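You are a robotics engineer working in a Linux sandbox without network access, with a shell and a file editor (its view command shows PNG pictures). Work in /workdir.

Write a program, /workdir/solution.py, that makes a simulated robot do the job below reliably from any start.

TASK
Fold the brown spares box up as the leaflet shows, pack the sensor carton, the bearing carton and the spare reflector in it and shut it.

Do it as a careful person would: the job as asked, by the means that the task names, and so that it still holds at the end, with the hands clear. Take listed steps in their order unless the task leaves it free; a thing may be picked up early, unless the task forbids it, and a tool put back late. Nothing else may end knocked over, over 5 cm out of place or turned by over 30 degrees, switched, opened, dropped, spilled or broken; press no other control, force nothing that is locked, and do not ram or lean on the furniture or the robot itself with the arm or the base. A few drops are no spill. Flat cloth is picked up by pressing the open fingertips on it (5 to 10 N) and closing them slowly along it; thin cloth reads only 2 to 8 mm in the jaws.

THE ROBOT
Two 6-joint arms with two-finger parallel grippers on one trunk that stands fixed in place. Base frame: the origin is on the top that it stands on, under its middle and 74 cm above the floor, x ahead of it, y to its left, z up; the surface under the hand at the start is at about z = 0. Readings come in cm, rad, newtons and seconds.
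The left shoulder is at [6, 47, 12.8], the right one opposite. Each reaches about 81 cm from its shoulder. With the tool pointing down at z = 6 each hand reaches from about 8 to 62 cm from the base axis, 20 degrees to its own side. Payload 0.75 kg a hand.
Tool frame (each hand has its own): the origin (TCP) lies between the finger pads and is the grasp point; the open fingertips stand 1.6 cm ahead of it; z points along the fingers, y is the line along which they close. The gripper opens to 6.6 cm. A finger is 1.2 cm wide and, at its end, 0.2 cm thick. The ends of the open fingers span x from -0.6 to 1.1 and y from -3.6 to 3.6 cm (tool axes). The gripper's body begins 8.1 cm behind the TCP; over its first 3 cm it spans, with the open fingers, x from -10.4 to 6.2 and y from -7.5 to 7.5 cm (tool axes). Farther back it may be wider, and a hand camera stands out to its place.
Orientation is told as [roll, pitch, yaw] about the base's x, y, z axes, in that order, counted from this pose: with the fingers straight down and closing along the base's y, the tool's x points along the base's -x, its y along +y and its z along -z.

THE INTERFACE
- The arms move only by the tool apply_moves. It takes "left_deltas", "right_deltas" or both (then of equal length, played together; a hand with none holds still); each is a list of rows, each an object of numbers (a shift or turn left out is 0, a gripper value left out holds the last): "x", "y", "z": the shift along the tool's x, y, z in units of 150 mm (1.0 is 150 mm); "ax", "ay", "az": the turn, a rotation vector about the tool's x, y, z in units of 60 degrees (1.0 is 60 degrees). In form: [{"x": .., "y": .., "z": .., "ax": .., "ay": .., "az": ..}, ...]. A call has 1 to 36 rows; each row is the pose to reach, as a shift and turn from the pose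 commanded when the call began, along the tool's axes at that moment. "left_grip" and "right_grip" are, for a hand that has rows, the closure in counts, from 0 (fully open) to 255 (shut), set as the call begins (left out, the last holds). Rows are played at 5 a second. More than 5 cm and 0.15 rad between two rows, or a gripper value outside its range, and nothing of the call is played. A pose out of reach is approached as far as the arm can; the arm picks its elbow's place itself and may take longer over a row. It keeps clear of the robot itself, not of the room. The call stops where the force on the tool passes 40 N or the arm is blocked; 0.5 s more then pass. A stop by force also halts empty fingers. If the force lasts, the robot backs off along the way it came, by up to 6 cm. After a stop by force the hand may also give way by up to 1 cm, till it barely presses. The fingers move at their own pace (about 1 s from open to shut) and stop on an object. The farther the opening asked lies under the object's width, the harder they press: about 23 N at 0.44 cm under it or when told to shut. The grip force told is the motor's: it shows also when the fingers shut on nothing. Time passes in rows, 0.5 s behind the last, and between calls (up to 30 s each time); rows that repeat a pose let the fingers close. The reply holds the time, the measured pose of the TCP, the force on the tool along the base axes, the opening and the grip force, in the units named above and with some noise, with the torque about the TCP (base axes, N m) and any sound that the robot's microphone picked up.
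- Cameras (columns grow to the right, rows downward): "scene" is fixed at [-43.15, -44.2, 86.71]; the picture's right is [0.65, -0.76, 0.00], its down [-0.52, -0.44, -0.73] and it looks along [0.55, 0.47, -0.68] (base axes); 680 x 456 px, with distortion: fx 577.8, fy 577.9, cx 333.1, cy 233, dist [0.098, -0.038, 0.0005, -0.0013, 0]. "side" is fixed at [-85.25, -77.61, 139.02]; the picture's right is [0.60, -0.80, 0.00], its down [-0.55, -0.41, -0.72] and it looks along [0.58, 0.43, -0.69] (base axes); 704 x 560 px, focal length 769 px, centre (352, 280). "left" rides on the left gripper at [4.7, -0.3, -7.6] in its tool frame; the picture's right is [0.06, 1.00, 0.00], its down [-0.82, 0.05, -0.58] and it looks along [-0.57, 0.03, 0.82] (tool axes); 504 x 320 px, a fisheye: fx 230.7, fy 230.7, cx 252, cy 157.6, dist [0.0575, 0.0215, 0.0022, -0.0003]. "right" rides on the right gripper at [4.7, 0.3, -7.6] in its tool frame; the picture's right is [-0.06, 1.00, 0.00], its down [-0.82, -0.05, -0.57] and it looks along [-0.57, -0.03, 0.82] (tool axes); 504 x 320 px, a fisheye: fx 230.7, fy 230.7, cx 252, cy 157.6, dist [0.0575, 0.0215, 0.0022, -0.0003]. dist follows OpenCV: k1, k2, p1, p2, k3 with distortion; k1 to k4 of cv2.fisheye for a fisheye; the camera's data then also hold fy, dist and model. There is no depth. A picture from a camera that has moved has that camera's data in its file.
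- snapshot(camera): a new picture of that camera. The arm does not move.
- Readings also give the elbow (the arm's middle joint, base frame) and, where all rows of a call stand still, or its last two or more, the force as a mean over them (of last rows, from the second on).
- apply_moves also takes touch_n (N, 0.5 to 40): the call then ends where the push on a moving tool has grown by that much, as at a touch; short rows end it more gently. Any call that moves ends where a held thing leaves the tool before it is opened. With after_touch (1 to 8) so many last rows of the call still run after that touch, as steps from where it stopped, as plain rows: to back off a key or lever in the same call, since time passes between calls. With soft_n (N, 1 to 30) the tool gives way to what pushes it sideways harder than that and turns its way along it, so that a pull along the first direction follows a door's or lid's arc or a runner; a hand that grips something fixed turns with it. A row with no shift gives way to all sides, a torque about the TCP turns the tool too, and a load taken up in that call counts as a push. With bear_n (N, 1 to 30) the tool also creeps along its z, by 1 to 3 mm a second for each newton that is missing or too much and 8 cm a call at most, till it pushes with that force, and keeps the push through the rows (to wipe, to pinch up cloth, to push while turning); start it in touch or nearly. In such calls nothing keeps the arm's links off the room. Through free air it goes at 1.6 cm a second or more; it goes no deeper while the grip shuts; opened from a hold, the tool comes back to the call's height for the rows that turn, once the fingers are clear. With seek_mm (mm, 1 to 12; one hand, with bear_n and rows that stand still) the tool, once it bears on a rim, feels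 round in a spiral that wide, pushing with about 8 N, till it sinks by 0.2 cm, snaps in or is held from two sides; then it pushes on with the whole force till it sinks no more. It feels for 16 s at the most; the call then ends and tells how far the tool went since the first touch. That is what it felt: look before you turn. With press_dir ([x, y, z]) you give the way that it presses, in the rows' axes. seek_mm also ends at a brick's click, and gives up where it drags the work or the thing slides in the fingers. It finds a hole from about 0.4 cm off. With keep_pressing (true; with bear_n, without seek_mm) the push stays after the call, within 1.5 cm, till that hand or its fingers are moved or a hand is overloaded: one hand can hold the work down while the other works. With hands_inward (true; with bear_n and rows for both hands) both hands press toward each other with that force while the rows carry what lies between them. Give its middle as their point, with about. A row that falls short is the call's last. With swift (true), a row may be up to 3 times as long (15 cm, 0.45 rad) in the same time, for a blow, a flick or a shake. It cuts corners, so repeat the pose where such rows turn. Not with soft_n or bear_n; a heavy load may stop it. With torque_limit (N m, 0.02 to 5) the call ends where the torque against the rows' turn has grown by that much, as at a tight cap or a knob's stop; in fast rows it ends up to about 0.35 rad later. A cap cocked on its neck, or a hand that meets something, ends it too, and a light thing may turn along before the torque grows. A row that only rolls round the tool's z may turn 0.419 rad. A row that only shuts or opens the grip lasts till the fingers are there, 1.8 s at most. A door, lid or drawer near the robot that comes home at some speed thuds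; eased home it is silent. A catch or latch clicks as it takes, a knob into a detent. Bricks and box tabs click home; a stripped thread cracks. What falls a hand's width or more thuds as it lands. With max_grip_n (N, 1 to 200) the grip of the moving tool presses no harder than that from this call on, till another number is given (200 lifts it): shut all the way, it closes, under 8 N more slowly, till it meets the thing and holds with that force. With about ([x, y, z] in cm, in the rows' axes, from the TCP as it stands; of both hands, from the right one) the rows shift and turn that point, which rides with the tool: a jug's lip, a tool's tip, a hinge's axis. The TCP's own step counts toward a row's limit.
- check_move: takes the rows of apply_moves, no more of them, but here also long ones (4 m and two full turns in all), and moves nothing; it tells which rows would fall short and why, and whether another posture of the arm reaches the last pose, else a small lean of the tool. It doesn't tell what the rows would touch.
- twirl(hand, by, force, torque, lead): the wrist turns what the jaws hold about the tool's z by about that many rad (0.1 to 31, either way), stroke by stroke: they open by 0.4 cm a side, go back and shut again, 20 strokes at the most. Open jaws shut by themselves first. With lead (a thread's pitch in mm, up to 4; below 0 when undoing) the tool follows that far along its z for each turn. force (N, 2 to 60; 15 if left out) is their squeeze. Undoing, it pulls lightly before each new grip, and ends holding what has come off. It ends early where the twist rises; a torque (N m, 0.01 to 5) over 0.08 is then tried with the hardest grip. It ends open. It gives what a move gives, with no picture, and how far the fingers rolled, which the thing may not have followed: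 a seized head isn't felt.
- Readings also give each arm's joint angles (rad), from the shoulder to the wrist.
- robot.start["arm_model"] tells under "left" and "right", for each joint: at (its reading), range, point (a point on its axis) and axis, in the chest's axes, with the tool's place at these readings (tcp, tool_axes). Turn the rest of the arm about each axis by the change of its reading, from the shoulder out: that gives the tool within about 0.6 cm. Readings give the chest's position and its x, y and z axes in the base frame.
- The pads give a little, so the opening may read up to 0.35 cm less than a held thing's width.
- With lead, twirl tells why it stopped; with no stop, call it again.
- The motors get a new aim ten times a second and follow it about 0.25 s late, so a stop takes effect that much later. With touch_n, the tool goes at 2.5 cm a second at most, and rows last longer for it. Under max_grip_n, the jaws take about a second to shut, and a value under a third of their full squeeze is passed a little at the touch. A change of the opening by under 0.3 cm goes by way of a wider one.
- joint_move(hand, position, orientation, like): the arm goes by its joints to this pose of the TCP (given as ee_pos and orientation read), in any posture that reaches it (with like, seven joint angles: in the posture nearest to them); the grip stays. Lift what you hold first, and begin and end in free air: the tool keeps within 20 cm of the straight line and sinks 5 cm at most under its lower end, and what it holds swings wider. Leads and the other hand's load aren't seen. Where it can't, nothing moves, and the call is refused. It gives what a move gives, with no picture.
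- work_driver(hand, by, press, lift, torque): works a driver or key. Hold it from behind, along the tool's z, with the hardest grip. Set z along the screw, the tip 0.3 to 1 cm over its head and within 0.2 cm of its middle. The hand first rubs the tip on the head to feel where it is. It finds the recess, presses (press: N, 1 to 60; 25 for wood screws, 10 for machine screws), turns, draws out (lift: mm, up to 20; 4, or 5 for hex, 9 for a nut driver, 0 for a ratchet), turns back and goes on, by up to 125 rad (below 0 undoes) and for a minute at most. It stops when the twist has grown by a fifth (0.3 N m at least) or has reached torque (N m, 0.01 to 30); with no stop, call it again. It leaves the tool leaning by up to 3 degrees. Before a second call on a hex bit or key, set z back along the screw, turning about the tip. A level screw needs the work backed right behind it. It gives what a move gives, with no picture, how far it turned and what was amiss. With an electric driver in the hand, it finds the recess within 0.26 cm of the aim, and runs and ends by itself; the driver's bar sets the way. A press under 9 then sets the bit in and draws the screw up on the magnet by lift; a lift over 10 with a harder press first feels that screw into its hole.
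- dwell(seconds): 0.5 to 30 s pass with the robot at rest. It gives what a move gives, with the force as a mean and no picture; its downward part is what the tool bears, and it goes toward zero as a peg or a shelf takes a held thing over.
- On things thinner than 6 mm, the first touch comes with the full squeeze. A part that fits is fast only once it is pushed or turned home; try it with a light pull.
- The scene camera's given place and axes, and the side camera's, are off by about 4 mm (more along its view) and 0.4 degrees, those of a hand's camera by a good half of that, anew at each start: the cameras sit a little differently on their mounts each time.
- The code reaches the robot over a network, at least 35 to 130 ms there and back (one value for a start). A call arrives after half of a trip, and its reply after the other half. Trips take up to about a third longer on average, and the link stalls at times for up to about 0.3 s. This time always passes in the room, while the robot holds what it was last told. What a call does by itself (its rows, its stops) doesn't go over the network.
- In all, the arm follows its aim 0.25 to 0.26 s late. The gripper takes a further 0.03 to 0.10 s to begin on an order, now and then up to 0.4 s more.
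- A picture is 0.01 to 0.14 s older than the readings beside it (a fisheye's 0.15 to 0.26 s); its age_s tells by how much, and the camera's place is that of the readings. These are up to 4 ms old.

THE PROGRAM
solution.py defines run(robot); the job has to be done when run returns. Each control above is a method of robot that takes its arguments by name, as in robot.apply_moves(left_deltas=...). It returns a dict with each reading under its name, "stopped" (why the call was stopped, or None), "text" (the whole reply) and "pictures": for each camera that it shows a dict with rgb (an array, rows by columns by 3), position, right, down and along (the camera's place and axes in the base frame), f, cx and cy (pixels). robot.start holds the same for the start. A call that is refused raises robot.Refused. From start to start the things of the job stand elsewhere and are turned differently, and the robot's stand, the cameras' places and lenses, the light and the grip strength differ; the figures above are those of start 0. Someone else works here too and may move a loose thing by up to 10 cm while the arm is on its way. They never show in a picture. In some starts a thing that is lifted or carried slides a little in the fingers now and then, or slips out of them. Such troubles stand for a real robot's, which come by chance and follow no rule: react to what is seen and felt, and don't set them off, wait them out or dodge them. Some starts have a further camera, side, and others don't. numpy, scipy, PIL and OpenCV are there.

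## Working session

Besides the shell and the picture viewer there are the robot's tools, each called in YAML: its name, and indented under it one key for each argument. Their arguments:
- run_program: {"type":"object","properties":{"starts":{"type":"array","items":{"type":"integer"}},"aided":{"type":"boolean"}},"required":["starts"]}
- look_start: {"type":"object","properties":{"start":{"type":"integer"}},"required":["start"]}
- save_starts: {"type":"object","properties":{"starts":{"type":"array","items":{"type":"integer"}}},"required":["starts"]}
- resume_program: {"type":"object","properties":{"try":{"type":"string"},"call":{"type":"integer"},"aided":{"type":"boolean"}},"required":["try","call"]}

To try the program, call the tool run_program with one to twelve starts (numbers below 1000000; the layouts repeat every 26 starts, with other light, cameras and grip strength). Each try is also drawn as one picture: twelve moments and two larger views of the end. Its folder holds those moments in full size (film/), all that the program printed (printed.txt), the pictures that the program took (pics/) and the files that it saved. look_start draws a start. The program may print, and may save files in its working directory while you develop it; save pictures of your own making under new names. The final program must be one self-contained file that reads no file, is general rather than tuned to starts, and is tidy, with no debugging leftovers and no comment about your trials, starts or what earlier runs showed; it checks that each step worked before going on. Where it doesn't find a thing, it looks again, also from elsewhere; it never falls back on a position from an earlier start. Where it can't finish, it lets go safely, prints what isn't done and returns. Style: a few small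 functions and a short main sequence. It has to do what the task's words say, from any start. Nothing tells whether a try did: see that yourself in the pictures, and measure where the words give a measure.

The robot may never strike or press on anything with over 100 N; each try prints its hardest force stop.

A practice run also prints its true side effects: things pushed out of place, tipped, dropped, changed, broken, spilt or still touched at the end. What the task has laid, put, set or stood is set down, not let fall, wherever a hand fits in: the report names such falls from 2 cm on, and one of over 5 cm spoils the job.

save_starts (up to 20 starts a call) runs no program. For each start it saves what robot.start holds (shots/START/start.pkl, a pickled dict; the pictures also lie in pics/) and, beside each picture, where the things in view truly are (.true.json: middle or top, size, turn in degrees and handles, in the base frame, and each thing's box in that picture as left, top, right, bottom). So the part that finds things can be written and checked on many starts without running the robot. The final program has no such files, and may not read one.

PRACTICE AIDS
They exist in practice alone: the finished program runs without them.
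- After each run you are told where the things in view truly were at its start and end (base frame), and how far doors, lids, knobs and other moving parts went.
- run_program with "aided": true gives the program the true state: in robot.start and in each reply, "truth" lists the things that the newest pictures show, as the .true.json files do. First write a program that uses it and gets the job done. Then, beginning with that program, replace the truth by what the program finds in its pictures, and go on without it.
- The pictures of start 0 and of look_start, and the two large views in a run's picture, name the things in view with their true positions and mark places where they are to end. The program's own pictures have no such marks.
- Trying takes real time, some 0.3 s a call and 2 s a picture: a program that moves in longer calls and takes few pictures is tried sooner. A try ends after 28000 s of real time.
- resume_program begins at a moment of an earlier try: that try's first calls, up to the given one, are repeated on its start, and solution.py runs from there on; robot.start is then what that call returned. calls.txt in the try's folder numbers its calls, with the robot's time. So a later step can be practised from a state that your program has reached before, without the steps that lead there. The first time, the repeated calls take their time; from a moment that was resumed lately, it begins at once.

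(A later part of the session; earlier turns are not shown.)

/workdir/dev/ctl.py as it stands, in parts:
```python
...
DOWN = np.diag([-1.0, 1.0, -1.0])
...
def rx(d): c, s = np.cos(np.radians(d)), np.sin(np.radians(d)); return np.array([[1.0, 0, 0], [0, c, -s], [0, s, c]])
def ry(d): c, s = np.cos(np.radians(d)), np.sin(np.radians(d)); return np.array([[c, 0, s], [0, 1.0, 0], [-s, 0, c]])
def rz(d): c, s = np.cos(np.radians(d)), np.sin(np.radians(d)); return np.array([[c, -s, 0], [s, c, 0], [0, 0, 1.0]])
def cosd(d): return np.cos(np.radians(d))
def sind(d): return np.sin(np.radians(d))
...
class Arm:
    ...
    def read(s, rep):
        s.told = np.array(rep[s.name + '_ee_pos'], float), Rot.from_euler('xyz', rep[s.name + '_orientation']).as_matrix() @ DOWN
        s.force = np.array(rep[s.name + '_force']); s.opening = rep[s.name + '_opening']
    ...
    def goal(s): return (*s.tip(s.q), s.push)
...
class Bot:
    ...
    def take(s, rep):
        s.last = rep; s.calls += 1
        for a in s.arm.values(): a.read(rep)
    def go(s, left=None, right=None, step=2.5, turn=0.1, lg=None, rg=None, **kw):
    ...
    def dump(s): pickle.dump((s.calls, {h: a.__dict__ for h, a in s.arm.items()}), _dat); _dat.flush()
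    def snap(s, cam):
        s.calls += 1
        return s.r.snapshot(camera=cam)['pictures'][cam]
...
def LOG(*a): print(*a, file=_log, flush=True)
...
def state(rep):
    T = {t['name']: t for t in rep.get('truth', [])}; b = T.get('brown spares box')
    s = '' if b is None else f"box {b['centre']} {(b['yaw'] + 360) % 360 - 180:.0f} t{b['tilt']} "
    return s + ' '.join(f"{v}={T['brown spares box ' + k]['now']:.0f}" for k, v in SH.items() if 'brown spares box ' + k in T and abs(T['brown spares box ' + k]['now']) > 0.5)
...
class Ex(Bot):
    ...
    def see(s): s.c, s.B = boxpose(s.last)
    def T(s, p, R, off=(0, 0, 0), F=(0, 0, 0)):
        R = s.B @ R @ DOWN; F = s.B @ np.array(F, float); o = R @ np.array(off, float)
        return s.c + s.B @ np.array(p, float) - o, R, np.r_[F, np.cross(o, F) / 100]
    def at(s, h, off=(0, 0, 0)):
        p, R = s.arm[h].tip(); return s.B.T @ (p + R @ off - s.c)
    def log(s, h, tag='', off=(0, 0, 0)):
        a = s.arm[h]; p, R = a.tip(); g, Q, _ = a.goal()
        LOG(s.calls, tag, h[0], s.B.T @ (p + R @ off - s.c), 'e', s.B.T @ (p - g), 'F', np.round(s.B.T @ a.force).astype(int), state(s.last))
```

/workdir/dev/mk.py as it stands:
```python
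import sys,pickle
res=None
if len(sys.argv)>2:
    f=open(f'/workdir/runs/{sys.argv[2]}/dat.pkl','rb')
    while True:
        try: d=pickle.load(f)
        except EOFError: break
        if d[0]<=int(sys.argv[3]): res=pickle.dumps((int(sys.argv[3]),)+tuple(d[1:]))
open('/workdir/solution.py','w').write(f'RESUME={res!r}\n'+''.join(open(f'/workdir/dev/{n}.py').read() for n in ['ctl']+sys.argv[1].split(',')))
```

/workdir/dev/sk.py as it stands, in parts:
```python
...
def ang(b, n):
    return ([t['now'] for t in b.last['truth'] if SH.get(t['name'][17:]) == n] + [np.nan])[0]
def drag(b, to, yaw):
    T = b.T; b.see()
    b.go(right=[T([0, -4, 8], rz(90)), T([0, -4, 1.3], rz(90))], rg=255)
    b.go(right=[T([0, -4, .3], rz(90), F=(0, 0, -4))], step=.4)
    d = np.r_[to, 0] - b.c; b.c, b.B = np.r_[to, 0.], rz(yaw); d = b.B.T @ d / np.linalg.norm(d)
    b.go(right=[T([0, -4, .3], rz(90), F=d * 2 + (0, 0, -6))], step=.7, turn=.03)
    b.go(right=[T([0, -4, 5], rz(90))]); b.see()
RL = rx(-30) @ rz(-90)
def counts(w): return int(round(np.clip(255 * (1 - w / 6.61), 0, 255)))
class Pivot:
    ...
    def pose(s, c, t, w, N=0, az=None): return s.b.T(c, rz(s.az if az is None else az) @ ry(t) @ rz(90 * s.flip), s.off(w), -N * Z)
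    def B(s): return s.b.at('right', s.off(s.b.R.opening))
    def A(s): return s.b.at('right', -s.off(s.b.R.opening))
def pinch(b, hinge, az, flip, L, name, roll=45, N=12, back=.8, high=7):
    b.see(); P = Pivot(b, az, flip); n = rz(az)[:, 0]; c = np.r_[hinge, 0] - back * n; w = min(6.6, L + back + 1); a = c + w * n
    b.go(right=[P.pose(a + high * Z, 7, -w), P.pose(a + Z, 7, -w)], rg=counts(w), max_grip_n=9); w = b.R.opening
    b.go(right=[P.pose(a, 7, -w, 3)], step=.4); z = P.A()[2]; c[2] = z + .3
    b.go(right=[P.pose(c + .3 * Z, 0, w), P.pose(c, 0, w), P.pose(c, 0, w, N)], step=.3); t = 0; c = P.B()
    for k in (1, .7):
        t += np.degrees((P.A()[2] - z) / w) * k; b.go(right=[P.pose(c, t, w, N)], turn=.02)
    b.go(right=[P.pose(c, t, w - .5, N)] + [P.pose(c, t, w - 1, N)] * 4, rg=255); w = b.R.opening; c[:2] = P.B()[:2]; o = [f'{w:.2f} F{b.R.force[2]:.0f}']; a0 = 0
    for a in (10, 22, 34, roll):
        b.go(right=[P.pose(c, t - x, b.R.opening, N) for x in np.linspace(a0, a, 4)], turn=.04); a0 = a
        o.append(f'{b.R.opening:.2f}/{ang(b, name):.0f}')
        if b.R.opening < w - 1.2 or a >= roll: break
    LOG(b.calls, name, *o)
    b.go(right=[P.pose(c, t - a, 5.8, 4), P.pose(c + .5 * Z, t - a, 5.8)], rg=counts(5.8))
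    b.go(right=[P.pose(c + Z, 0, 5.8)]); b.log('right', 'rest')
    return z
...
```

run_program:
  starts: [0]
  aided: true

```text
start 0: the program ran to its end; ended at 150 s after 99 calls; force stops 0; side effects: none; picture: runs/023_start0/film.png
truly, at the start (base frame, cm): brown spares box middle [19.5, -9.6, 0.2], turned -175.0 degrees; sensor carton middle [10.7, 32.7, 1.5], turned -14.0 degrees; brown spares box inside top [19.5, -9.7, 0.3], turned -175.0 degrees; bearing carton middle [8.3, 25.0, 1.4], turned -14.0 degrees; spare reflector middle [5.9, 17.4, 1.3], turned -21.0 degrees; orange wiper middle [35.2, 45.7, 1.9], its own corners [[25.3, 43.6, 2.6], [26.5, 51.3, 0.1], [45.1, 55.6, 0.1], [32.3, 41.2, 1.0]], 28% lying open; brown spares box lid flap middle [22.2, -39.7, 0.2], turned to 0.0 degrees (shut 90.0, open 0.0); brown spares box left lid wing middle [31.4, -29.5, 0.2], turned to 0.0 degrees (shut 90.0, open 0.0); blue t-shirt middle [57.2, 47.6, 4.6], its own corners (two of the hem, then the upper outer ends) [[47.3, 51.9, 0.2], [50.5, 50.0, 0.1], [47.5, 43.6, 3.1], [47.5, 45.1, 0.4]], the middle of its top edge [63.0, 45.4, 7.9], 13% lying open; brown spares box lid middle [21.3, -30.1, 0.2], turned to 0.0 degrees (shut 90.0, open 0.0); brown spares box left back ear middle [31.4, -19.0, 0.2], turned to 0.0 degrees (shut 90.0, open 0.0); brown spares box right lid wing middle [11.4, -31.3, 0.2], turned to 0.0 degrees (shut 90.0, open 0.0); brown spares box back wall middle [20.4, -20.1, 0.2], turned to -0.0 degrees (shut 90.0, open 0.0); spares tray middle [8.3, 25.0, 0.7], turned -17.0 degrees; brown spares box left side middle [30.5, -8.6, 0.2], turned to 0.0 degrees (shut 90.0, open 0.0); leaflet middle [48.7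, -5.2, 13.3], turned -106.0 degrees
truly, at the end (base frame, cm): brown spares box middle [11.3, -21.4, 0.2], turned -164.0 degrees; sensor carton middle [10.7, 32.7, 1.5], turned -14.0 degrees; brown spares box inside top [11.3, -21.5, 0.3], turned -164.0 degrees; bearing carton middle [8.3, 25.0, 1.4], turned -14.0 degrees; spare reflector middle [5.9, 17.4, 1.3], turned -21.0 degrees; brown spares box left side middle [21.8, -18.5, 1.1], turned to 22.1 degrees (shut 90.0, open 0.0); brown spares box left back ear middle [24.6, -28.6, 1.1], turned to 0.1 degrees (shut 90.0, open 0.0); brown spares box left front ear middle [18.9, -8.1, 1.1], turned to 0.1 degrees (shut 90.0, open 0.0); brown spares box back wall middle [14.1, -31.6, 0.2], turned to 0.0 degrees (shut 90.0, open 0.0); brown spares box front wall middle [8.4, -11.2, 0.2], turned to 0.2 degrees (shut 90.0, open 0.0); brown spares box wall top middle [7.7, -8.6, 0.2], turned to -0.0 degrees (shut 90.0, open 0.0); brown spares box left lid wing middle [26.6, -38.9, 0.2], turned to 0.1 degrees (shut 90.0, open 0.0); orange wiper middle [35.2, 45.7, 1.9], its own corners [[25.3, 43.6, 2.6], [26.5, 51.3, 0.1], [45.1, 55.6, 0.1], [32.3, 41.2, 1.0]], 28% lying open; brown spares box inner wall middle [7.0, -6.0, 0.2], turned to -0.0 degrees (shut 90.0, open 0.0); brown spares box lid middle [16.8, -41.3, 0.2], turned to -0.0 degrees (shut 90.0, open 0.0); brown spares box right side middle [0.8, -24.3, 1.0], turned to 20.9 degrees (shut 90.0, open 0.0)
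truly, parts that move: brown spares box lid flap turns from 90 (shut) to 0 (open) degrees: 0 at the start, 0 to 0 on the way, 0 at the end; brown spares box left lid wing turns from 90 (shut) to 0 (open) degrees: 0 at the start, 0 to 0.1 on the way, 0.1 at the end; brown spares box lid turns from 90 (shut) to 0 (open) degrees: 0 at the start, -0.2 to 0 on the way, -0 at the end; brown spares box left back ear turns from 90 (shut) to 0 (open) degrees: 0 at the start, 0 to 0.1 on the way, 0.1 at the end; brown spares box right lid wing turns from 90 (shut) to 0 (open) degrees: 0 at the start, 0 to 0 on the way, 0 at the end; brown spares box back wall turns from 90 (shut) to 0 (open) degrees: -0 at the start, -0 to 0.2 on the way, 0 at the end; brown spares box left side turns from 90 (shut) to 0 (open) degrees: 0 at the start, 0 to 54.9 on the way, 22.1 at the end; brown spares box right side turns from 90 (shut) to 0 (open) degrees: 0 at the start, 0 to 52.6 on the way, 20.9 at the end
```

```bash
cd /workdir && ./lg
```

```text
20 S- 5.57 F21 B[-8.62 -1.09  0.23] 5.57/5:-6F15 5.54/9:-5F12 5.51/13:-4F15 5.48/17:-6F16 B[-8.53 -1.    0.28] | rest box [15.8, -17.5, 0.2] 7 t0 S-=1 -0.014555155346399354
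28 S- 5.34 F10 B[-9.13 -1.13  0.24] 5.31/6:-14F11 5.28/11:-13F9 5.22/15:-16F20 5.19/20:-15F18 B[-9.14 -1.27  0.28] | rest box [14.9, -17.8, 0.2] 8 t0 S-=3 0.003049225293464866
36 S- 5.16 F9 B[-9.38 -1.42  0.24] 5.13/9:-29F12 5.10/15:-31F15 5.08/20:-31F14 5.05/26:-33F15 B[-9.27 -1.55  0.26] | rest box [14.0, -18.3, 0.2] 10 t0 S-=6 -0.01121697077891426
44 S- 4.87 F12 B[-9.9  -1.59  0.26] 4.61/13:-52F7 4.58/19:-55F17 4.58/25:-54F17 4.55/31:-56F18 B[-9.94 -1.89  0.27] | rest box [12.9, -19.1, 0.2] 12 t0 S-=10 -0.006801463537853575
52 S- 4.58 F11 B[-10.4   -1.82   0.22] 4.55/18:-85F9 4.55/26:-87F15 4.52/33:-84F14 4.49/41:-83F17 B[-10.23  -1.99   0.28] | rest box [11.5, -20.1, 0.2] 14 t0 S-=15 -0.00046829846407410447
60 S- 4.38 F13 B[-11.04  -1.84   0.23] 4.38/25:-125F13 4.35/34:-125F18 4.35/43:-122F18 4.32/53:-114F15 B[-10.85  -1.96   0.29] | rest box [9.5, -21.4, 0.2] 16 t0 S-=21 0.016565034950149618
74 S+ 5.57 F18 B[ 8.11 -1.18  0.18] 5.54/5:-5F11 5.51/10:-4F11 5.51/14:-5F10 5.48/18:-9F12 B[ 8.   -1.27  0.24] | rest box [9.6, -21.6, 0.2] 16 t0 S+=2 S-=21 -0.01895058993441967
82 S+ 5.51 F17 B[ 8.46 -1.15  0.2 ] 5.48/8:-18F13 5.45/14:-18F14 5.42/20:-18F15 5.37/26:-16F13 B[ 8.36 -1.26  0.28] | rest box [10.1, -21.5, 0.2] 16 t0 S+=6 S-=21 -0.024843115767945928
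90 S+ 5.16 F21 B[ 9.04 -1.2   0.19] 5.05/16:-55F12 4.99/24:-57F13 4.55/30:-50F10 4.52/37:-51F10 B[ 9.13 -1.36  0.26] | rest box [10.3, -21.5, 0.2] 16 t0 S+=13 S-=21 -0.02117877253319976
98 S+ 5.10 F22 B[ 9.65 -1.29  0.19] 4.41/24:-110F13 4.38/34:-107F11 4.38/44:-102F14 4.35/55:-100F18 B[ 9.41 -1.37  0.24] | rest box [11.3, -21.3, 0.2] 16 t0 S+=22 S-=21 -0.023198844222196882
```

```bash
cd /workdir
cat > dev/e12.py <<'EOF'
def wait(b, s): b.take(b.r.dwell(seconds=s)); b.dump()
def strokes(b, hinge, az, flip, L, name, rolls, N=12, G=9, back=.8, high=3, turn=.05):
    b.see(); P = Pivot(b, az, flip); n = rz(az)[:, 0]; c = np.r_[hinge, 0] - back * n; W = w = min(6.6, L + back + 1); a = c + w * n
    b.go(right=[P.pose(a + high * Z, 7, -w), P.pose(a + Z, 7, -w)], rg=counts(w), max_grip_n=G); w = b.R.opening
    b.go(right=[P.pose(a, 7, -w, 3)], step=.4); z = P.A()[2]; c[2] = z + .3
    b.go(right=[P.pose(c + .3 * Z, 0, w), P.pose(c, 0, w), P.pose(c, 0, w, N)], step=.3); t = 0; c = P.B()
    for k in (1, .7):
        t += np.degrees((P.A()[2] - z) / w) * k; b.go(right=[P.pose(c, t, w, N)], turn=.02)
    w = L + back
    for roll in rolls:
        b.go(right=[P.pose(c, t, W, N), P.pose(c, t, (W + w) / 2, N)] + [P.pose(c, t, w, N)] * 4, rg=255); w = b.R.opening; o = [f'{w:.2f} F{b.R.force[2]:.0f} B{P.B()}']; a0 = 0
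        b.go(right=[P.pose(c, t, w, N)] * 2)
        for a in roll:
            b.go(right=[P.pose(c, t - x, b.R.opening, N) for x in np.linspace(a0, a, 4)[1:]], turn=turn); a0 = a
            o.append(f'{b.R.opening:.2f}/{ang(b, name):.0f}:{100 * (P.A()[2] - z - L * sind(ang(b, name))):.0f}'); wait(b, 8)
            o.append(f'>{ang(b, name):.0f}:{100 * (P.A()[2] - z - L * sind(ang(b, name))):.0f}')
            if b.R.opening < w - 1.2: break
        w = b.R.opening
        b.go(right=[P.pose(c, t - a, w, 6), P.pose(c, t - a, W, 6)], rg=counts(W))
        b.go(right=[P.pose(c, t - a / 2, W, 6), P.pose(c, t, W, N)])
        LOG(b.calls, name, *o, '| rest', state(b.last))
    b.go(right=[P.pose(c + Z, 0, W)])
    return z
def clamp(b, hinge, az, flip, z, name, over=16, t0=8):
    b.see(); P = Pivot(b, az, flip); n = rz(az)[:, 0]; c = np.r_[hinge, z + .9] - .3 * n
    b.go(right=[P.pose(c, t0, 5)], rg=counts(5), max_grip_n=20)
    b.go(right=[P.pose(c, t0, w) for w in (5, 4, 3, 2, 1, .5, .5)], rg=255); b.log('right', b.R.opening); wait(b, 8); b.log('right', b.R.opening); w = b.R.opening
    h = np.r_[hinge, z + .15]
    b.go(right=[P.pose(h + rz(az) @ ry(t) @ [-.15, 0, .75], t, w) for t in np.linspace(t0, -over, 5)], turn=.05, step=.6); b.log('right', b.R.opening)
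    for k in range(3): wait(b, 5); b.log('right', b.R.opening)
    w = b.R.opening
    b.go(right=[P.pose(c, 0, w)], rg=counts(5)); b.log('right', 'rest'); b.see()
    b.go(right=[P.pose(c + 7 * Z, 0, w)])
def main(robot):
    b = Ex(robot); T = b.T
    drag(b, [16, -18.5], 5); b.go(right=[T([0, -6, 22], rz(90))], rg=0); b.snap('right'); b.go(right=[T([0, -4, 9], rz(90))])
    for s, name, rolls in ((-1, 'S-', ((15,), (17, 27, 37), (17, 27))), (1, 'S+', ((15, 22, 30), (18, 28, 38)))):
        z = strokes(b, [8.65 * s, -1], 90 - 90 * s, s, 4.8, name, rolls); clamp(b, [8.65 * s, -1], 90 - 90 * s, s, z, name)
EOF
python dev/mk.py sk,e12
```

```text
(no output)
```

run_program:
  starts: [0]
  aided: true

```text
start 0: the program ran to its end; ended at 189 s after 58 calls; force stops 0; side effects: none; picture: runs/024_start0/film.png
truly, at the start (base frame, cm): brown spares box middle [19.5, -9.6, 0.2], turned -175.0 degrees; sensor carton middle [10.7, 32.7, 1.5], turned -14.0 degrees; brown spares box inside top [19.5, -9.7, 0.3], turned -175.0 degrees; bearing carton middle [8.3, 25.0, 1.4], turned -14.0 degrees; spare reflector middle [5.9, 17.4, 1.3], turned -21.0 degrees; orange wiper middle [35.2, 45.7, 1.9], its own corners [[25.3, 43.6, 2.6], [26.5, 51.3, 0.1], [45.1, 55.6, 0.1], [32.3, 41.2, 1.0]], 28% lying open; brown spares box lid flap middle [22.2, -39.7, 0.2], turned to 0.0 degrees (shut 90.0, open 0.0); brown spares box left lid wing middle [31.4, -29.5, 0.2], turned to 0.0 degrees (shut 90.0, open 0.0); blue t-shirt middle [57.2, 47.6, 4.6], its own corners (two of the hem, then the upper outer ends) [[47.3, 51.9, 0.2], [50.5, 50.0, 0.1], [47.5, 43.6, 3.1], [47.5, 45.1, 0.4]], the middle of its top edge [63.0, 45.4, 7.9], 13% lying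 open; brown spares box lid middle [21.3, -30.1, 0.2], turned to 0.0 degrees (shut 90.0, open 0.0); brown spares box left back ear middle [31.4, -19.0, 0.2], turned to 0.0 degrees (shut 90.0, open 0.0); brown spares box right lid wing middle [11.4, -31.3, 0.2], turned to 0.0 degrees (shut 90.0, open 0.0); brown spares box back wall middle [20.4, -20.1, 0.2], turned to -0.0 degrees (shut 90.0, open 0.0); spares tray middle [8.3, 25.0, 0.7], turned -17.0 degrees; brown spares box left side middle [30.5, -8.6, 0.2], turned to 0.0 degrees (shut 90.0, open 0.0); leaflet middle [48.7, -5.2, 13.3], turned -106.0 degrees
truly, at the end (base frame, cm): brown spares box middle [19.2, -17.3, 0.2], turned -175.0 degrees; sensor carton middle [10.7, 32.7, 1.5], turned -14.0 degrees; brown spares box inside top [19.3, -17.5, 0.3], turned -175.0 degrees; bearing carton middle [8.3, 25.0, 1.4], turned -14.0 degrees; spare reflector middle [5.9, 17.4, 1.3], turned -21.0 degrees; brown spares box left side middle [30.3, -16.4, 0.4], turned to 6.6 degrees (shut 90.0, open 0.0); brown spares box left back ear middle [31.1, -26.9, 0.4], turned to 0.2 degrees (shut 90.0, open 0.0); brown spares box left front ear middle [29.4, -5.7, 0.4], turned to 0.2 degrees (shut 90.0, open 0.0); brown spares box back wall middle [20.1, -27.8, 0.2], turned to -0.0 degrees (shut 90.0, open 0.0); brown spares box front wall middle [18.4, -6.8, 0.2], turned to 0.2 degrees (shut 90.0, open 0.0); brown spares box wall top middle [18.1, -4.0, 0.2], turned to -0.0 degrees (shut 90.0, open 0.0); brown spares box inner wall middle [17.9, -1.3, 0.2], turned to -0.0 degrees (shut 90.0, open 0.0); brown spares box right side middle [8.6, -18.2, 1.5], turned to 33.7 degrees (shut 90.0, open 0.0); brown spares box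 left lid wing middle [31.0, -37.3, 0.2], turned to 0.1 degrees (shut 90.0, open 0.0); brown spares box lid middle [21.0, -37.9, 0.2], turned to 0.0 degrees (shut 90.0, open 0.0); brown spares box right back ear middle [9.5, -28.7, 1.5], turned to 0.1 degrees (shut 90.0, open 0.0)
truly, parts that move: brown spares box lid flap turns from 90 (shut) to 0 (open) degrees: 0 at the start, 0 to 0 on the way, 0 at the end; brown spares box left lid wing turns from 90 (shut) to 0 (open) degrees: 0 at the start, 0 to 0.1 on the way, 0.1 at the end; brown spares box lid turns from 90 (shut) to 0 (open) degrees: 0 at the start, -0.2 to 0 on the way, 0 at the end; brown spares box left back ear turns from 90 (shut) to 0 (open) degrees: 0 at the start, 0 to 0.2 on the way, 0.2 at the end; brown spares box right lid wing turns from 90 (shut) to 0 (open) degrees: 0 at the start, 0 to 0.1 on the way, 0.1 at the end; brown spares box back wall turns from 90 (shut) to 0 (open) degrees: -0 at the start, -0 to 0.2 on the way, -0 at the end; brown spares box left side turns from 90 (shut) to 0 (open) degrees: 0 at the start, 0 to 25 on the way, 6.6 at the end; brown spares box right side turns from 90 (shut) to 0 (open) degrees: 0 at the start, 0 to 64.8 on the way, 33.7 at the end
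```

```bash
cd /workdir && ./lg
```

```text
18 S- 5.54 F20 B[-8.62 -1.3   0.24] 5.45/19:-7 >19:-7 | rest box [16.3, -17.5, 0.2] 7 t0 S-=6
28 S- 5.48 F18 B[-8.72 -1.46  0.25] 5.37/27:-51 >27:-52 4.81/37:-52 >35:-50 4.49/45:-49 >45:-48 | rest box [17.0, -17.4, 0.2] 7 t0 S-=23
36 S- 4.09 F20 B[-8.93 -1.47  0.23] 4.03/42:-189 >42:-189 4.00/52:-182 >53:-182 | rest box [17.2, -17.3, 0.2] 7 t0 S-=28
39 1.83 r [-8.73 -0.77  1.3 ] e [-0.14  0.23  0.42] F [-3 -3 11] box [19.7, -17.2, 0.2] 7 t0 S-=40
40 1.71 r [-8.66 -0.74  1.4 ] e [-0.06  0.26  0.52] F [-4 -4 11] box [19.8, -17.1, 0.2] 7 t0 S-=41
41 1.68 r [-8.07 -0.57  2.22] e [1.05 0.43 1.14] F [  3 -10  28] box [19.5, -17.1, 0.2] 7 t0 S-=65
42 1.71 r [-8.09 -0.47  2.22] e [1.03 0.53 1.14] F [ 2 -9 26] box [19.4, -17.0, 0.2] 7 t0 S-=65
43 1.71 r [-8.12 -0.41  2.22] e [1.01 0.59 1.14] F [ 2 -6 26] box [19.4, -17.0, 0.2] 6 t0 S-=65
44 1.71 r [-8.14 -0.39  2.22] e [0.99 0.61 1.15] F [ 2 -7 25] box [19.3, -17.0, 0.2] 6 t0 S-=65
45 rest r [-9.15 -0.96  0.96] e [0.06 0.04 0.05] F [ 0  3 -1] box [19.6, -17.0, 0.2] 6 t0 S-=34
  !! ['stopped in row 3 (right hand): the held thing left the tool; the commanded pose is now the measured one']
```

```bash
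cd /workdir
python - <<'EOF'
s=open('/workdir/dev/e12.py').read()
base=open('/workdir/dev/sk.py').read().split('def pinch')[0]
open('/workdir/dev/sk.py','w').write(base+s.split('def clamp')[0].replace("P.pose(c + Z, 0, W)])\n    return","P.pose(c + 5 * Z, 0, W)])\n    return"))
EOF
cat > dev/e13.py <<'EOF'
def hold(b, h, p, R, N=12):
    T = b.T; p = np.r_[p, .3]
    b.go(**{h: [T(p + 9 * Z, R), T(p + Z, R)], h[0] + 'g': 255}, max_grip_n=200)
    b.go(**{h: [T(p, R, F=-2 * Z), T(p, R, F=-N * Z)]}, step=.4)
def over(b, s, name, a0, stops, y=-3.5, r=3.8):
    T = b.T; b.see(); R = rz(90); H = np.array([8.65 * s, y, .15]); u = lambda a: np.array([s * cosd(a), 0, sind(a)]); hp = [0, 6, .3]
    def tip(a): return H + (4.8 * u(a) - (4.8 - r) * u(70) if a < 70 else r * u(a)) - .35 * u(a + 90)
    p = tip(a0 - 5) + s * .5 * X
    b.go(right=[T([p[0], y, 7], R), T(p, R)], rg=255)
    for a in stops:
        f = lambda x: min(8, .2 * (x - a00)) * u(x + 90)
        if a == stops[0]: a00 = a0
        A = np.linspace(a0, a, 4)[1:]
        b.go(right=[T(tip(x), R, F=f(x)) for x in A], left=[T(hp, RL, F=-12 * Z - .4 * f(x) * X) for x in A], step=.6); a0 = a
        b.log('right', a); LOG('    L', b.at('left'), b.L.force)
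    wait(b, 8); b.log('right', 'held')
    A = np.linspace(a, a * .5, 6)[1:]
    b.go(right=[T(tip(x), R) for x in A] + [T(tip(A[-1]) + 5 * Z, R)], left=[T(hp, RL, F=-12 * Z)], step=.8); b.log('right', 'rest')
def main(robot):
    b = Ex(robot); T = b.T
    drag(b, [15, -17], 5); b.go(right=[T([0, -6, 22], rz(90))], rg=0); b.snap('right'); b.go(right=[T([0, -4, 9], rz(90))])
    for s, name in ((-1, 'S-'), (1, 'S+')): strokes(b, [8.65 * s, -1], 90 - 90 * s, s, 4.8, name, ((14,), (17, 34)))
    b.go(right=[T([0, -5, 9], rz(90))]); b.see(); hold(b, 'left', [0, 6], RL)
    over(b, -1, 'S-', ang(b, 'S-'), (45, 70, 90))
    over(b, -1, 'S-', ang(b, 'S-'), (90, 120))
    over(b, -1, 'S-', ang(b, 'S-'), (120, 150))
    over(b, 1, 'S+', ang(b, 'S+'), (60, 100, 140, 170))
EOF
python dev/mk.py sk,e13
```

```text
(no output)
```

run_program:
  starts: [0]
  aided: true

```text
start 0: the program ran to its end; ended at 149 s after 51 calls; force stops 1, the hardest at 40 N; side effects: none; picture: runs/025_start0/film.png
truly, at the start (base frame, cm): brown spares box middle [19.5, -9.6, 0.2], turned -175.0 degrees; sensor carton middle [10.7, 32.7, 1.5], turned -14.0 degrees; brown spares box inside top [19.5, -9.7, 0.3], turned -175.0 degrees; bearing carton middle [8.3, 25.0, 1.4], turned -14.0 degrees; spare reflector middle [5.9, 17.4, 1.3], turned -21.0 degrees; orange wiper middle [35.2, 45.7, 1.9], its own corners [[25.3, 43.6, 2.6], [26.5, 51.3, 0.1], [45.1, 55.6, 0.1], [32.3, 41.2, 1.0]], 28% lying open; brown spares box lid flap middle [22.2, -39.7, 0.2], turned to 0.0 degrees (shut 90.0, open 0.0); brown spares box left lid wing middle [31.4, -29.5, 0.2], turned to 0.0 degrees (shut 90.0, open 0.0); blue t-shirt middle [57.2, 47.6, 4.6], its own corners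 (two of the hem, then the upper outer ends) [[47.3, 51.9, 0.2], [50.5, 50.0, 0.1], [47.5, 43.6, 3.1], [47.5, 45.1, 0.4]], the middle of its top edge [63.0, 45.4, 7.9], 13% lying open; brown spares box lid middle [21.3, -30.1, 0.2], turned to 0.0 degrees (shut 90.0, open 0.0); brown spares box left back ear middle [31.4, -19.0, 0.2], turned to 0.0 degrees (shut 90.0, open 0.0); brown spares box right lid wing middle [11.4, -31.3, 0.2], turned to 0.0 degrees (shut 90.0, open 0.0); brown spares box back wall middle [20.4, -20.1, 0.2], turned to -0.0 degrees (shut 90.0, open 0.0); spares tray middle [8.3, 25.0, 0.7], turned -17.0 degrees; brown spares box left side middle [30.5, -8.6, 0.2], turned to 0.0 degrees (shut 90.0, open 0.0); leaflet middle [48.7, -5.2, 13.3], turned -106.0 degrees
truly, at the end (base frame, cm): brown spares box middle [15.3, -16.7, 0.2], turned -173.0 degrees; sensor carton middle [10.7, 32.7, 1.5], turned -14.0 degrees; brown spares box inside top [15.4, -16.9, 0.3], turned -173.0 degrees; bearing carton middle [8.3, 25.0, 1.4], turned -14.0 degrees; spare reflector middle [5.9, 17.4, 1.3], turned -21.0 degrees; brown spares box right front ear middle [3.2, -7.3, 0.9], turned to -0.0 degrees (shut 90.0, open 0.0); brown spares box right back ear middle [5.7, -28.4, 0.9], turned to 0.1 degrees (shut 90.0, open 0.0); brown spares box right side middle [4.5, -17.9, 0.9], turned to 17.7 degrees (shut 90.0, open 0.0); brown spares box front wall middle [14.1, -6.2, 0.2], turned to 0.5 degrees (shut 90.0, open 0.0); brown spares box back wall middle [16.5, -27.2, 0.2], turned to 0.1 degrees (shut 90.0, open 0.0); brown spares box wall top middle [13.8, -3.5, 0.2], turned to -0.0 degrees (shut 90.0, open 0.0); brown spares box inner wall middle [13.5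, -0.8, 0.2], turned to -0.0 degrees (shut 90.0, open 0.0); brown spares box right lid wing middle [7.7, -38.6, 0.2], turned to 0.0 degrees (shut 90.0, open 0.0); brown spares box lid middle [17.7, -37.2, 0.2], turned to -0.1 degrees (shut 90.0, open 0.0); brown spares box left front ear middle [25.0, -4.8, 0.9], turned to -0.0 degrees (shut 90.0, open 0.0); brown spares box left side middle [26.2, -15.4, 0.9], turned to 17.9 degrees (shut 90.0, open 0.0)
truly, parts that move: brown spares box lid flap turns from 90 (shut) to 0 (open) degrees: 0 at the start, 0 to 0 on the way, 0 at the end; brown spares box left lid wing turns from 90 (shut) to 0 (open) degrees: 0 at the start, 0 to 0 on the way, 0 at the end; brown spares box lid turns from 90 (shut) to 0 (open) degrees: 0 at the start, -0.2 to 0 on the way, -0.1 at the end; brown spares box left back ear turns from 90 (shut) to 0 (open) degrees: 0 at the start, 0 to 0.1 on the way, 0.1 at the end; brown spares box right lid wing turns from 90 (shut) to 0 (open) degrees: 0 at the start, 0 to 0 on the way, 0 at the end; brown spares box back wall turns from 90 (shut) to 0 (open) degrees: -0 at the start, -0 to 0.2 on the way, 0.1 at the end; brown spares box left side turns from 90 (shut) to 0 (open) degrees: 0 at the start, 0 to 39.6 on the way, 17.9 at the end; brown spares box right side turns from 90 (shut) to 0 (open) degrees: 0 at the start, 0 to 40.2 on the way, 17.7 at the end
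```

```bash
cd /workdir && ./lg
```

```text
18 S- 5.39 F15 B[-8.59 -1.37  0.22] 5.34/17:-6 >17:-5 | rest box [15.4, -16.1, 0.2] 7 t0 S-=4
26 S- 5.34 F18 B[-8.79 -1.49  0.23] 5.25/25:-41 >25:-41 4.61/40:-32 >39:-32 | rest box [16.0, -16.0, 0.2] 7 t0 S-=18
38 S+ 5.42 F11 B[ 8.4  -1.22  0.21] 5.31/17:-3 >17:-3 | rest box [15.8, -16.5, 0.2] 7 t0 S+=4 S-=18
46 S+ 4.87 F13 B[ 8.51 -1.48  0.21] 4.81/24:-40 >24:-40 4.47/39:-36 >40:-35 | rest box [15.3, -16.7, 0.2] 7 t0 S+=18 S-=18
  !! ['stopped in row 7 (left hand): the force on the tool passed its limit at 40 N (the readings are from after the ']
```

```bash
cd /workdir && tail -4 runs/025_start0/calls.txt | cut -c1-300; ls runs/025_start0/film
```

```text
48 138.8 s apply_moves
49 145.2 s apply_moves
50 147.2 s apply_moves
51 149.0 s apply_moves
00_0s.png
01_12s.png
02_19s.png
03_39s.png
04_48s.png
05_70s.png
06_78s.png
07_90s.png
08_101s.png
09_122s.png
10_133s.png
11_149s.png
```

View /workdir/runs/025_start0/film.png

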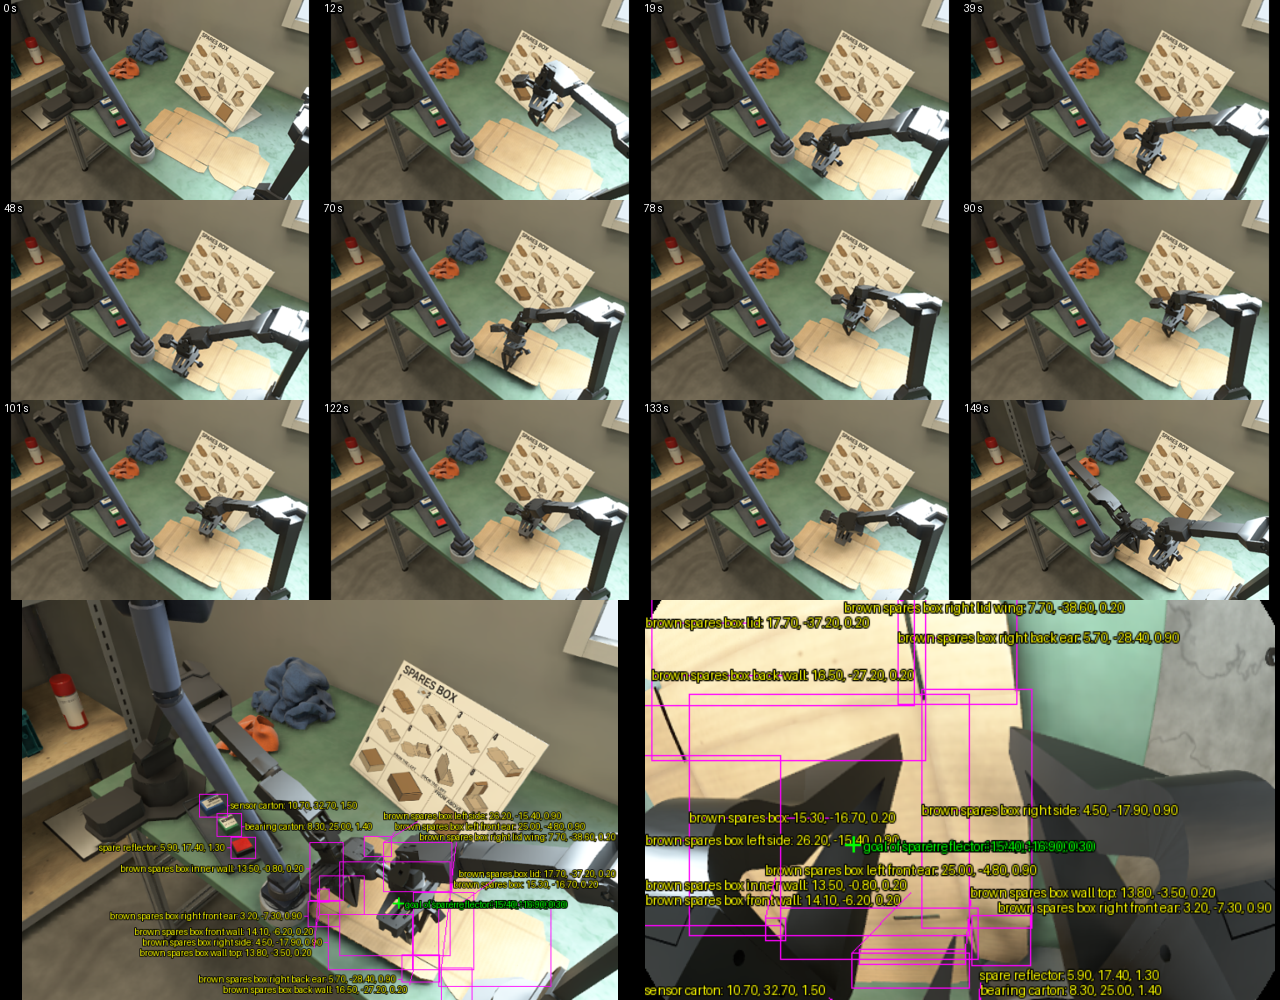

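```bash
cd /workdir
cat > dev/e13.py <<'EOF'
RL = rx(-45) @ rz(-90)
def hold(b, h, p, R, N=12):
    T = b.T; p = np.r_[p, .65]
    b.go(**{h: [T(p + 9 * Z, R), T(p + Z, R)], h[0] + 'g': 255}, max_grip_n=200)
    b.go(**{h: [T(p, R, F=-2 * Z), T(p, R, F=-N * Z)]}, step=.4)
def over(b, s, name, a0, stops, y=-2, r=3.8):
    T = b.T; b.see(); R = rx(30) @ rz(90); H = np.array([8.65 * s, y, .15]); u = lambda a: np.array([s * cosd(a), 0, sind(a)]); hp = b.B.T @ (b.L.goal()[0] - b.c); fA = [0, -3.3 * s, 0]; Q = b.B.T @ b.L.goal()[1] @ DOWN
    def tip(a): return H + (4.8 * u(a) - (4.8 - r) * u(85) if a < 85 else r * u(a)) - .15 * u(a + 90) + .2 * Z
    p = tip(a0 - 2) + s * .7 * X; a00 = a0
    b.go(right=[T([p[0], y, 7], R, fA), T(p, R, fA)], rg=0)
    for a in stops:
        f = lambda x: min(8, .2 * (x - a00)) * u(x + 90) - max(0, 6 * cosd(x)) * u(x)
        A = np.linspace(a0, a, 4)
        b.go(right=[T(tip(x), R, fA, f(x)) for x in A], left=[T(hp, Q, F=-12 * Z - .4 * f(x) * X) for x in A], step=.6); a0 = a
        b.log('right', a, fA); LOG('    L', b.at('left'), b.L.force, f(a))
    wait(b, 8); b.log('right', 'held', fA)
    A = np.linspace(a, a * .45, 6)[1:]
    b.go(right=[T(tip(x), R, fA) for x in A] + [T(tip(A[-1]) + s * X + 3 * Z, R, fA)], left=[T(hp, Q, F=-12 * Z)], step=.8); b.log('right', 'rest', fA)
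def main(robot):
    b = Ex(robot); T = b.T
    b.go(right=[T([0, -5, 9], rx(30) @ rz(90))]); b.see(); hold(b, 'left', [0, 4], RL)
    over(b, -1, 'S-', ang(b, 'S-'), (45, 70, 90))
    over(b, -1, 'S-', ang(b, 'S-'), (90, 120))
    over(b, -1, 'S-', ang(b, 'S-'), (120, 150))
    over(b, 1, 'S+', ang(b, 'S+'), (60, 100, 140, 170))
EOF
python dev/mk.py sk,e13 025_start0 48
```

```text
(no output)
```

resume_program:
  try: "025_start0"
  call: 48
  aided: true

```text
start 0: the program ran to its end; ended at 152 s after 5 calls; force stops 0; side effects: spares box is still touched; spares box right side is still touched; picture: runs/026_start0/film.png
truly, at the start (base frame, cm): brown spares box middle [19.5, -9.6, 0.2], turned -175.0 degrees; sensor carton middle [10.7, 32.7, 1.5], turned -14.0 degrees; brown spares box inside top [19.5, -9.7, 0.3], turned -175.0 degrees; bearing carton middle [8.3, 25.0, 1.4], turned -14.0 degrees; spare reflector middle [5.9, 17.4, 1.3], turned -21.0 degrees; orange wiper middle [35.2, 45.7, 1.9], its own corners [[25.3, 43.6, 2.6], [26.5, 51.3, 0.1], [45.1, 55.6, 0.1], [32.3, 41.2, 1.0]], 28% lying open; brown spares box lid flap middle [22.2, -39.7, 0.2], turned to 0.0 degrees (shut 90.0, open 0.0); brown spares box left lid wing middle [31.4, -29.5, 0.2], turned to 0.0 degrees (shut 90.0, open 0.0); blue t-shirt middle [57.2, 47.6, 4.6], its own corners (two of the hem, then the upper outer ends) [[47.3, 51.9, 0.2], [50.5, 50.0, 0.1], [47.5, 43.6, 3.1], [47.5, 45.1, 0.4]], the middle of its top edge [63.0, 45.4, 7.9], 13% lying open; brown spares box lid middle [21.3, -30.1, 0.2], turned to 0.0 degrees (shut 90.0, open 0.0); brown spares box left back ear middle [31.4, -19.0, 0.2], turned to 0.0 degrees (shut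 90.0, open 0.0); brown spares box right lid wing middle [11.4, -31.3, 0.2], turned to 0.0 degrees (shut 90.0, open 0.0); brown spares box back wall middle [20.4, -20.1, 0.2], turned to -0.0 degrees (shut 90.0, open 0.0); spares tray middle [8.3, 25.0, 0.7], turned -17.0 degrees; brown spares box left side middle [30.5, -8.6, 0.2], turned to 0.0 degrees (shut 90.0, open 0.0); leaflet middle [48.7, -5.2, 13.3], turned -106.0 degrees
truly, at the end (base frame, cm): brown spares box middle [15.5, -16.8, 0.2], turned -173.0 degrees; sensor carton middle [10.7, 32.7, 1.5], turned -14.0 degrees; brown spares box inside top [15.5, -17.0, 0.3], turned -173.0 degrees; bearing carton middle [8.3, 25.0, 1.4], turned -14.0 degrees; spare reflector middle [5.9, 17.4, 1.3], turned -21.0 degrees; brown spares box right side middle [4.6, -18.2, 0.9], turned to 18.0 degrees (shut 90.0, open 0.0); brown spares box front wall middle [14.2, -6.3, 0.2], turned to 0.5 degrees (shut 90.0, open 0.0); brown spares box right back ear middle [5.9, -28.6, 0.9], turned to 0.1 degrees (shut 90.0, open 0.0); brown spares box wall top middle [13.8, -3.6, 0.2], turned to -0.0 degrees (shut 90.0, open 0.0); brown spares box inner wall middle [13.5, -1.0, 0.2], turned to -0.0 degrees (shut 90.0, open 0.0); brown spares box right front ear middle [3.3, -7.5, 0.9], turned to -0.0 degrees (shut 90.0, open 0.0); brown spares box back wall middle [16.8, -27.3, 0.2], turned to 0.0 degrees (shut 90.0, open 0.0); brown spares box left front ear middle [25.0, -4.8, 0.9], turned to -0.0 degrees (shut 90.0, open 0.0); brown spares box left side middle [26.3, -15.5, 0.9], turned to 17.9 degrees (shut 90.0, open 0.0); brown spares box right lid wing middle [8.1, -38.9, 0.2], turned to 0.0 degrees (shut 90.0, open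 0.0); brown spares box left back ear middle [27.6, -25.9, 0.9], turned to 0.1 degrees (shut 90.0, open 0.0)
truly, parts that move: brown spares box lid flap turns from 90 (shut) to 0 (open) degrees: 0 at the start, 0 to 0 on the way, 0 at the end; brown spares box left lid wing turns from 90 (shut) to 0 (open) degrees: 0 at the start, 0 to 0 on the way, 0 at the end; brown spares box lid turns from 90 (shut) to 0 (open) degrees: 0 at the start, -0.2 to 0 on the way, -0 at the end; brown spares box left back ear turns from 90 (shut) to 0 (open) degrees: 0 at the start, 0 to 0.1 on the way, 0.1 at the end; brown spares box right lid wing turns from 90 (shut) to 0 (open) degrees: 0 at the start, 0 to 0 on the way, 0 at the end; brown spares box back wall turns from 90 (shut) to 0 (open) degrees: -0 at the start, -0 to 0.2 on the way, 0 at the end; brown spares box left side turns from 90 (shut) to 0 (open) degrees: 0 at the start, 0 to 39.6 on the way, 17.9 at the end; brown spares box right side turns from 90 (shut) to 0 (open) degrees: 0 at the start, 0 to 40.2 on the way, 18 at the end
```

```bash
cd /workdir && ./lg
```

```text
  !! ["left hand out of reach, approached as far as the arm can: row 2 (row 2: the arm would meet the robot's body; s"]
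```

```bash
cd /workdir && sed -i "s/hold(b, 'left', \[0, 4\], RL)/hold(b, 'left', [1.5, 6.5], RL, 14)/; s/y=-2, r=3.8/y=-3.5, r=3.8/; s/rx(30) @ rz(90)/rx(38) @ rz(90)/g; s/-12 \* Z/-14 * Z/g" dev/e13.py && sed -i 's/o\[:110\]/o[:200]/' dev/ctl.py && python dev/mk.py sk,e13 025_start0 48
```

```text
(no output)
```

resume_program:
  try: "025_start0"
  call: 48
  aided: true

```text
start 0: the program ran to its end; ended at 148 s after 2 calls; force stops 0; side effects: none; picture: runs/027_start0/film.png
truly, at the start (base frame, cm): brown spares box middle [19.5, -9.6, 0.2], turned -175.0 degrees; sensor carton middle [10.7, 32.7, 1.5], turned -14.0 degrees; brown spares box inside top [19.5, -9.7, 0.3], turned -175.0 degrees; bearing carton middle [8.3, 25.0, 1.4], turned -14.0 degrees; spare reflector middle [5.9, 17.4, 1.3], turned -21.0 degrees; orange wiper middle [35.2, 45.7, 1.9], its own corners [[25.3, 43.6, 2.6], [26.5, 51.3, 0.1], [45.1, 55.6, 0.1], [32.3, 41.2, 1.0]], 28% lying open; brown spares box lid flap middle [22.2, -39.7, 0.2], turned to 0.0 degrees (shut 90.0, open 0.0); brown spares box left lid wing middle [31.4, -29.5, 0.2], turned to 0.0 degrees (shut 90.0, open 0.0); blue t-shirt middle [57.2, 47.6, 4.6], its own corners (two of the hem, then the upper outer ends) [[47.3, 51.9, 0.2], [50.5, 50.0, 0.1], [47.5, 43.6, 3.1], [47.5, 45.1, 0.4]], the middle of its top edge [63.0, 45.4, 7.9], 13% lying open; brown spares box lid middle [21.3, -30.1, 0.2], turned to 0.0 degrees (shut 90.0, open 0.0); brown spares box left back ear middle [31.4, -19.0, 0.2], turned to 0.0 degrees (shut 90.0, open 0.0); brown spares box right lid wing middle [11.4, -31.3, 0.2], turned to 0.0 degrees (shut 90.0, open 0.0); brown spares box back wall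 middle [20.4, -20.1, 0.2], turned to -0.0 degrees (shut 90.0, open 0.0); spares tray middle [8.3, 25.0, 0.7], turned -17.0 degrees; brown spares box left side middle [30.5, -8.6, 0.2], turned to 0.0 degrees (shut 90.0, open 0.0); leaflet middle [48.7, -5.2, 13.3], turned -106.0 degrees
truly, at the end (base frame, cm): brown spares box middle [15.3, -16.7, 0.2], turned -173.0 degrees; sensor carton middle [10.7, 32.7, 1.5], turned -14.0 degrees; brown spares box inside top [15.4, -16.9, 0.3], turned -173.0 degrees; bearing carton middle [8.3, 25.0, 1.4], turned -14.0 degrees; spare reflector middle [5.9, 17.4, 1.3], turned -21.0 degrees; brown spares box front wall middle [14.1, -6.2, 0.2], turned to 0.5 degrees (shut 90.0, open 0.0); brown spares box wall top middle [13.8, -3.5, 0.2], turned to -0.0 degrees (shut 90.0, open 0.0); brown spares box inner wall middle [13.5, -0.8, 0.2], turned to -0.0 degrees (shut 90.0, open 0.0); brown spares box left front ear middle [25.0, -4.8, 0.9], turned to -0.0 degrees (shut 90.0, open 0.0); brown spares box back wall middle [16.5, -27.2, 0.2], turned to 0.1 degrees (shut 90.0, open 0.0); brown spares box right front ear middle [3.2, -7.3, 0.9], turned to -0.0 degrees (shut 90.0, open 0.0); brown spares box left side middle [26.2, -15.4, 0.9], turned to 17.9 degrees (shut 90.0, open 0.0); brown spares box right side middle [4.5, -17.9, 0.9], turned to 17.7 degrees (shut 90.0, open 0.0); brown spares box left back ear middle [27.4, -25.9, 0.9], turned to 0.1 degrees (shut 90.0, open 0.0); brown spares box right back ear middle [5.7, -28.4, 0.9], turned to 0.1 degrees (shut 90.0, open 0.0); brown spares box lid middle [17.7, -37.2, 0.2], turned to -0.1 degrees (shut 90.0, open 0.0)
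truly, parts that move: brown spares box lid flap turns from 90 (shut) to 0 (open) degrees: 0 at the start, 0 to 0 on the way, 0 at the end; brown spares box left lid wing turns from 90 (shut) to 0 (open) degrees: 0 at the start, 0 to 0 on the way, 0 at the end; brown spares box lid turns from 90 (shut) to 0 (open) degrees: 0 at the start, -0.1 to 0 on the way, -0.1 at the end; brown spares box left back ear turns from 90 (shut) to 0 (open) degrees: 0 at the start, 0 to 0.1 on the way, 0.1 at the end; brown spares box right lid wing turns from 90 (shut) to 0 (open) degrees: 0 at the start, 0 to 0 on the way, 0 at the end; brown spares box back wall turns from 90 (shut) to 0 (open) degrees: -0 at the start, -0 to 0.1 on the way, 0.1 at the end; brown spares box left side turns from 90 (shut) to 0 (open) degrees: 0 at the start, 0 to 17.9 on the way, 17.9 at the end; brown spares box right side turns from 90 (shut) to 0 (open) degrees: 17.7 at the start, 17.7 to 17.7 on the way, 17.7 at the end
```

```bash
cd /workdir && ./lg
```

```text
LIMIT left [ 16.   -10.07   0.98] [-1.38  0.52  1.76 -0.54  0.1   0.59]
```

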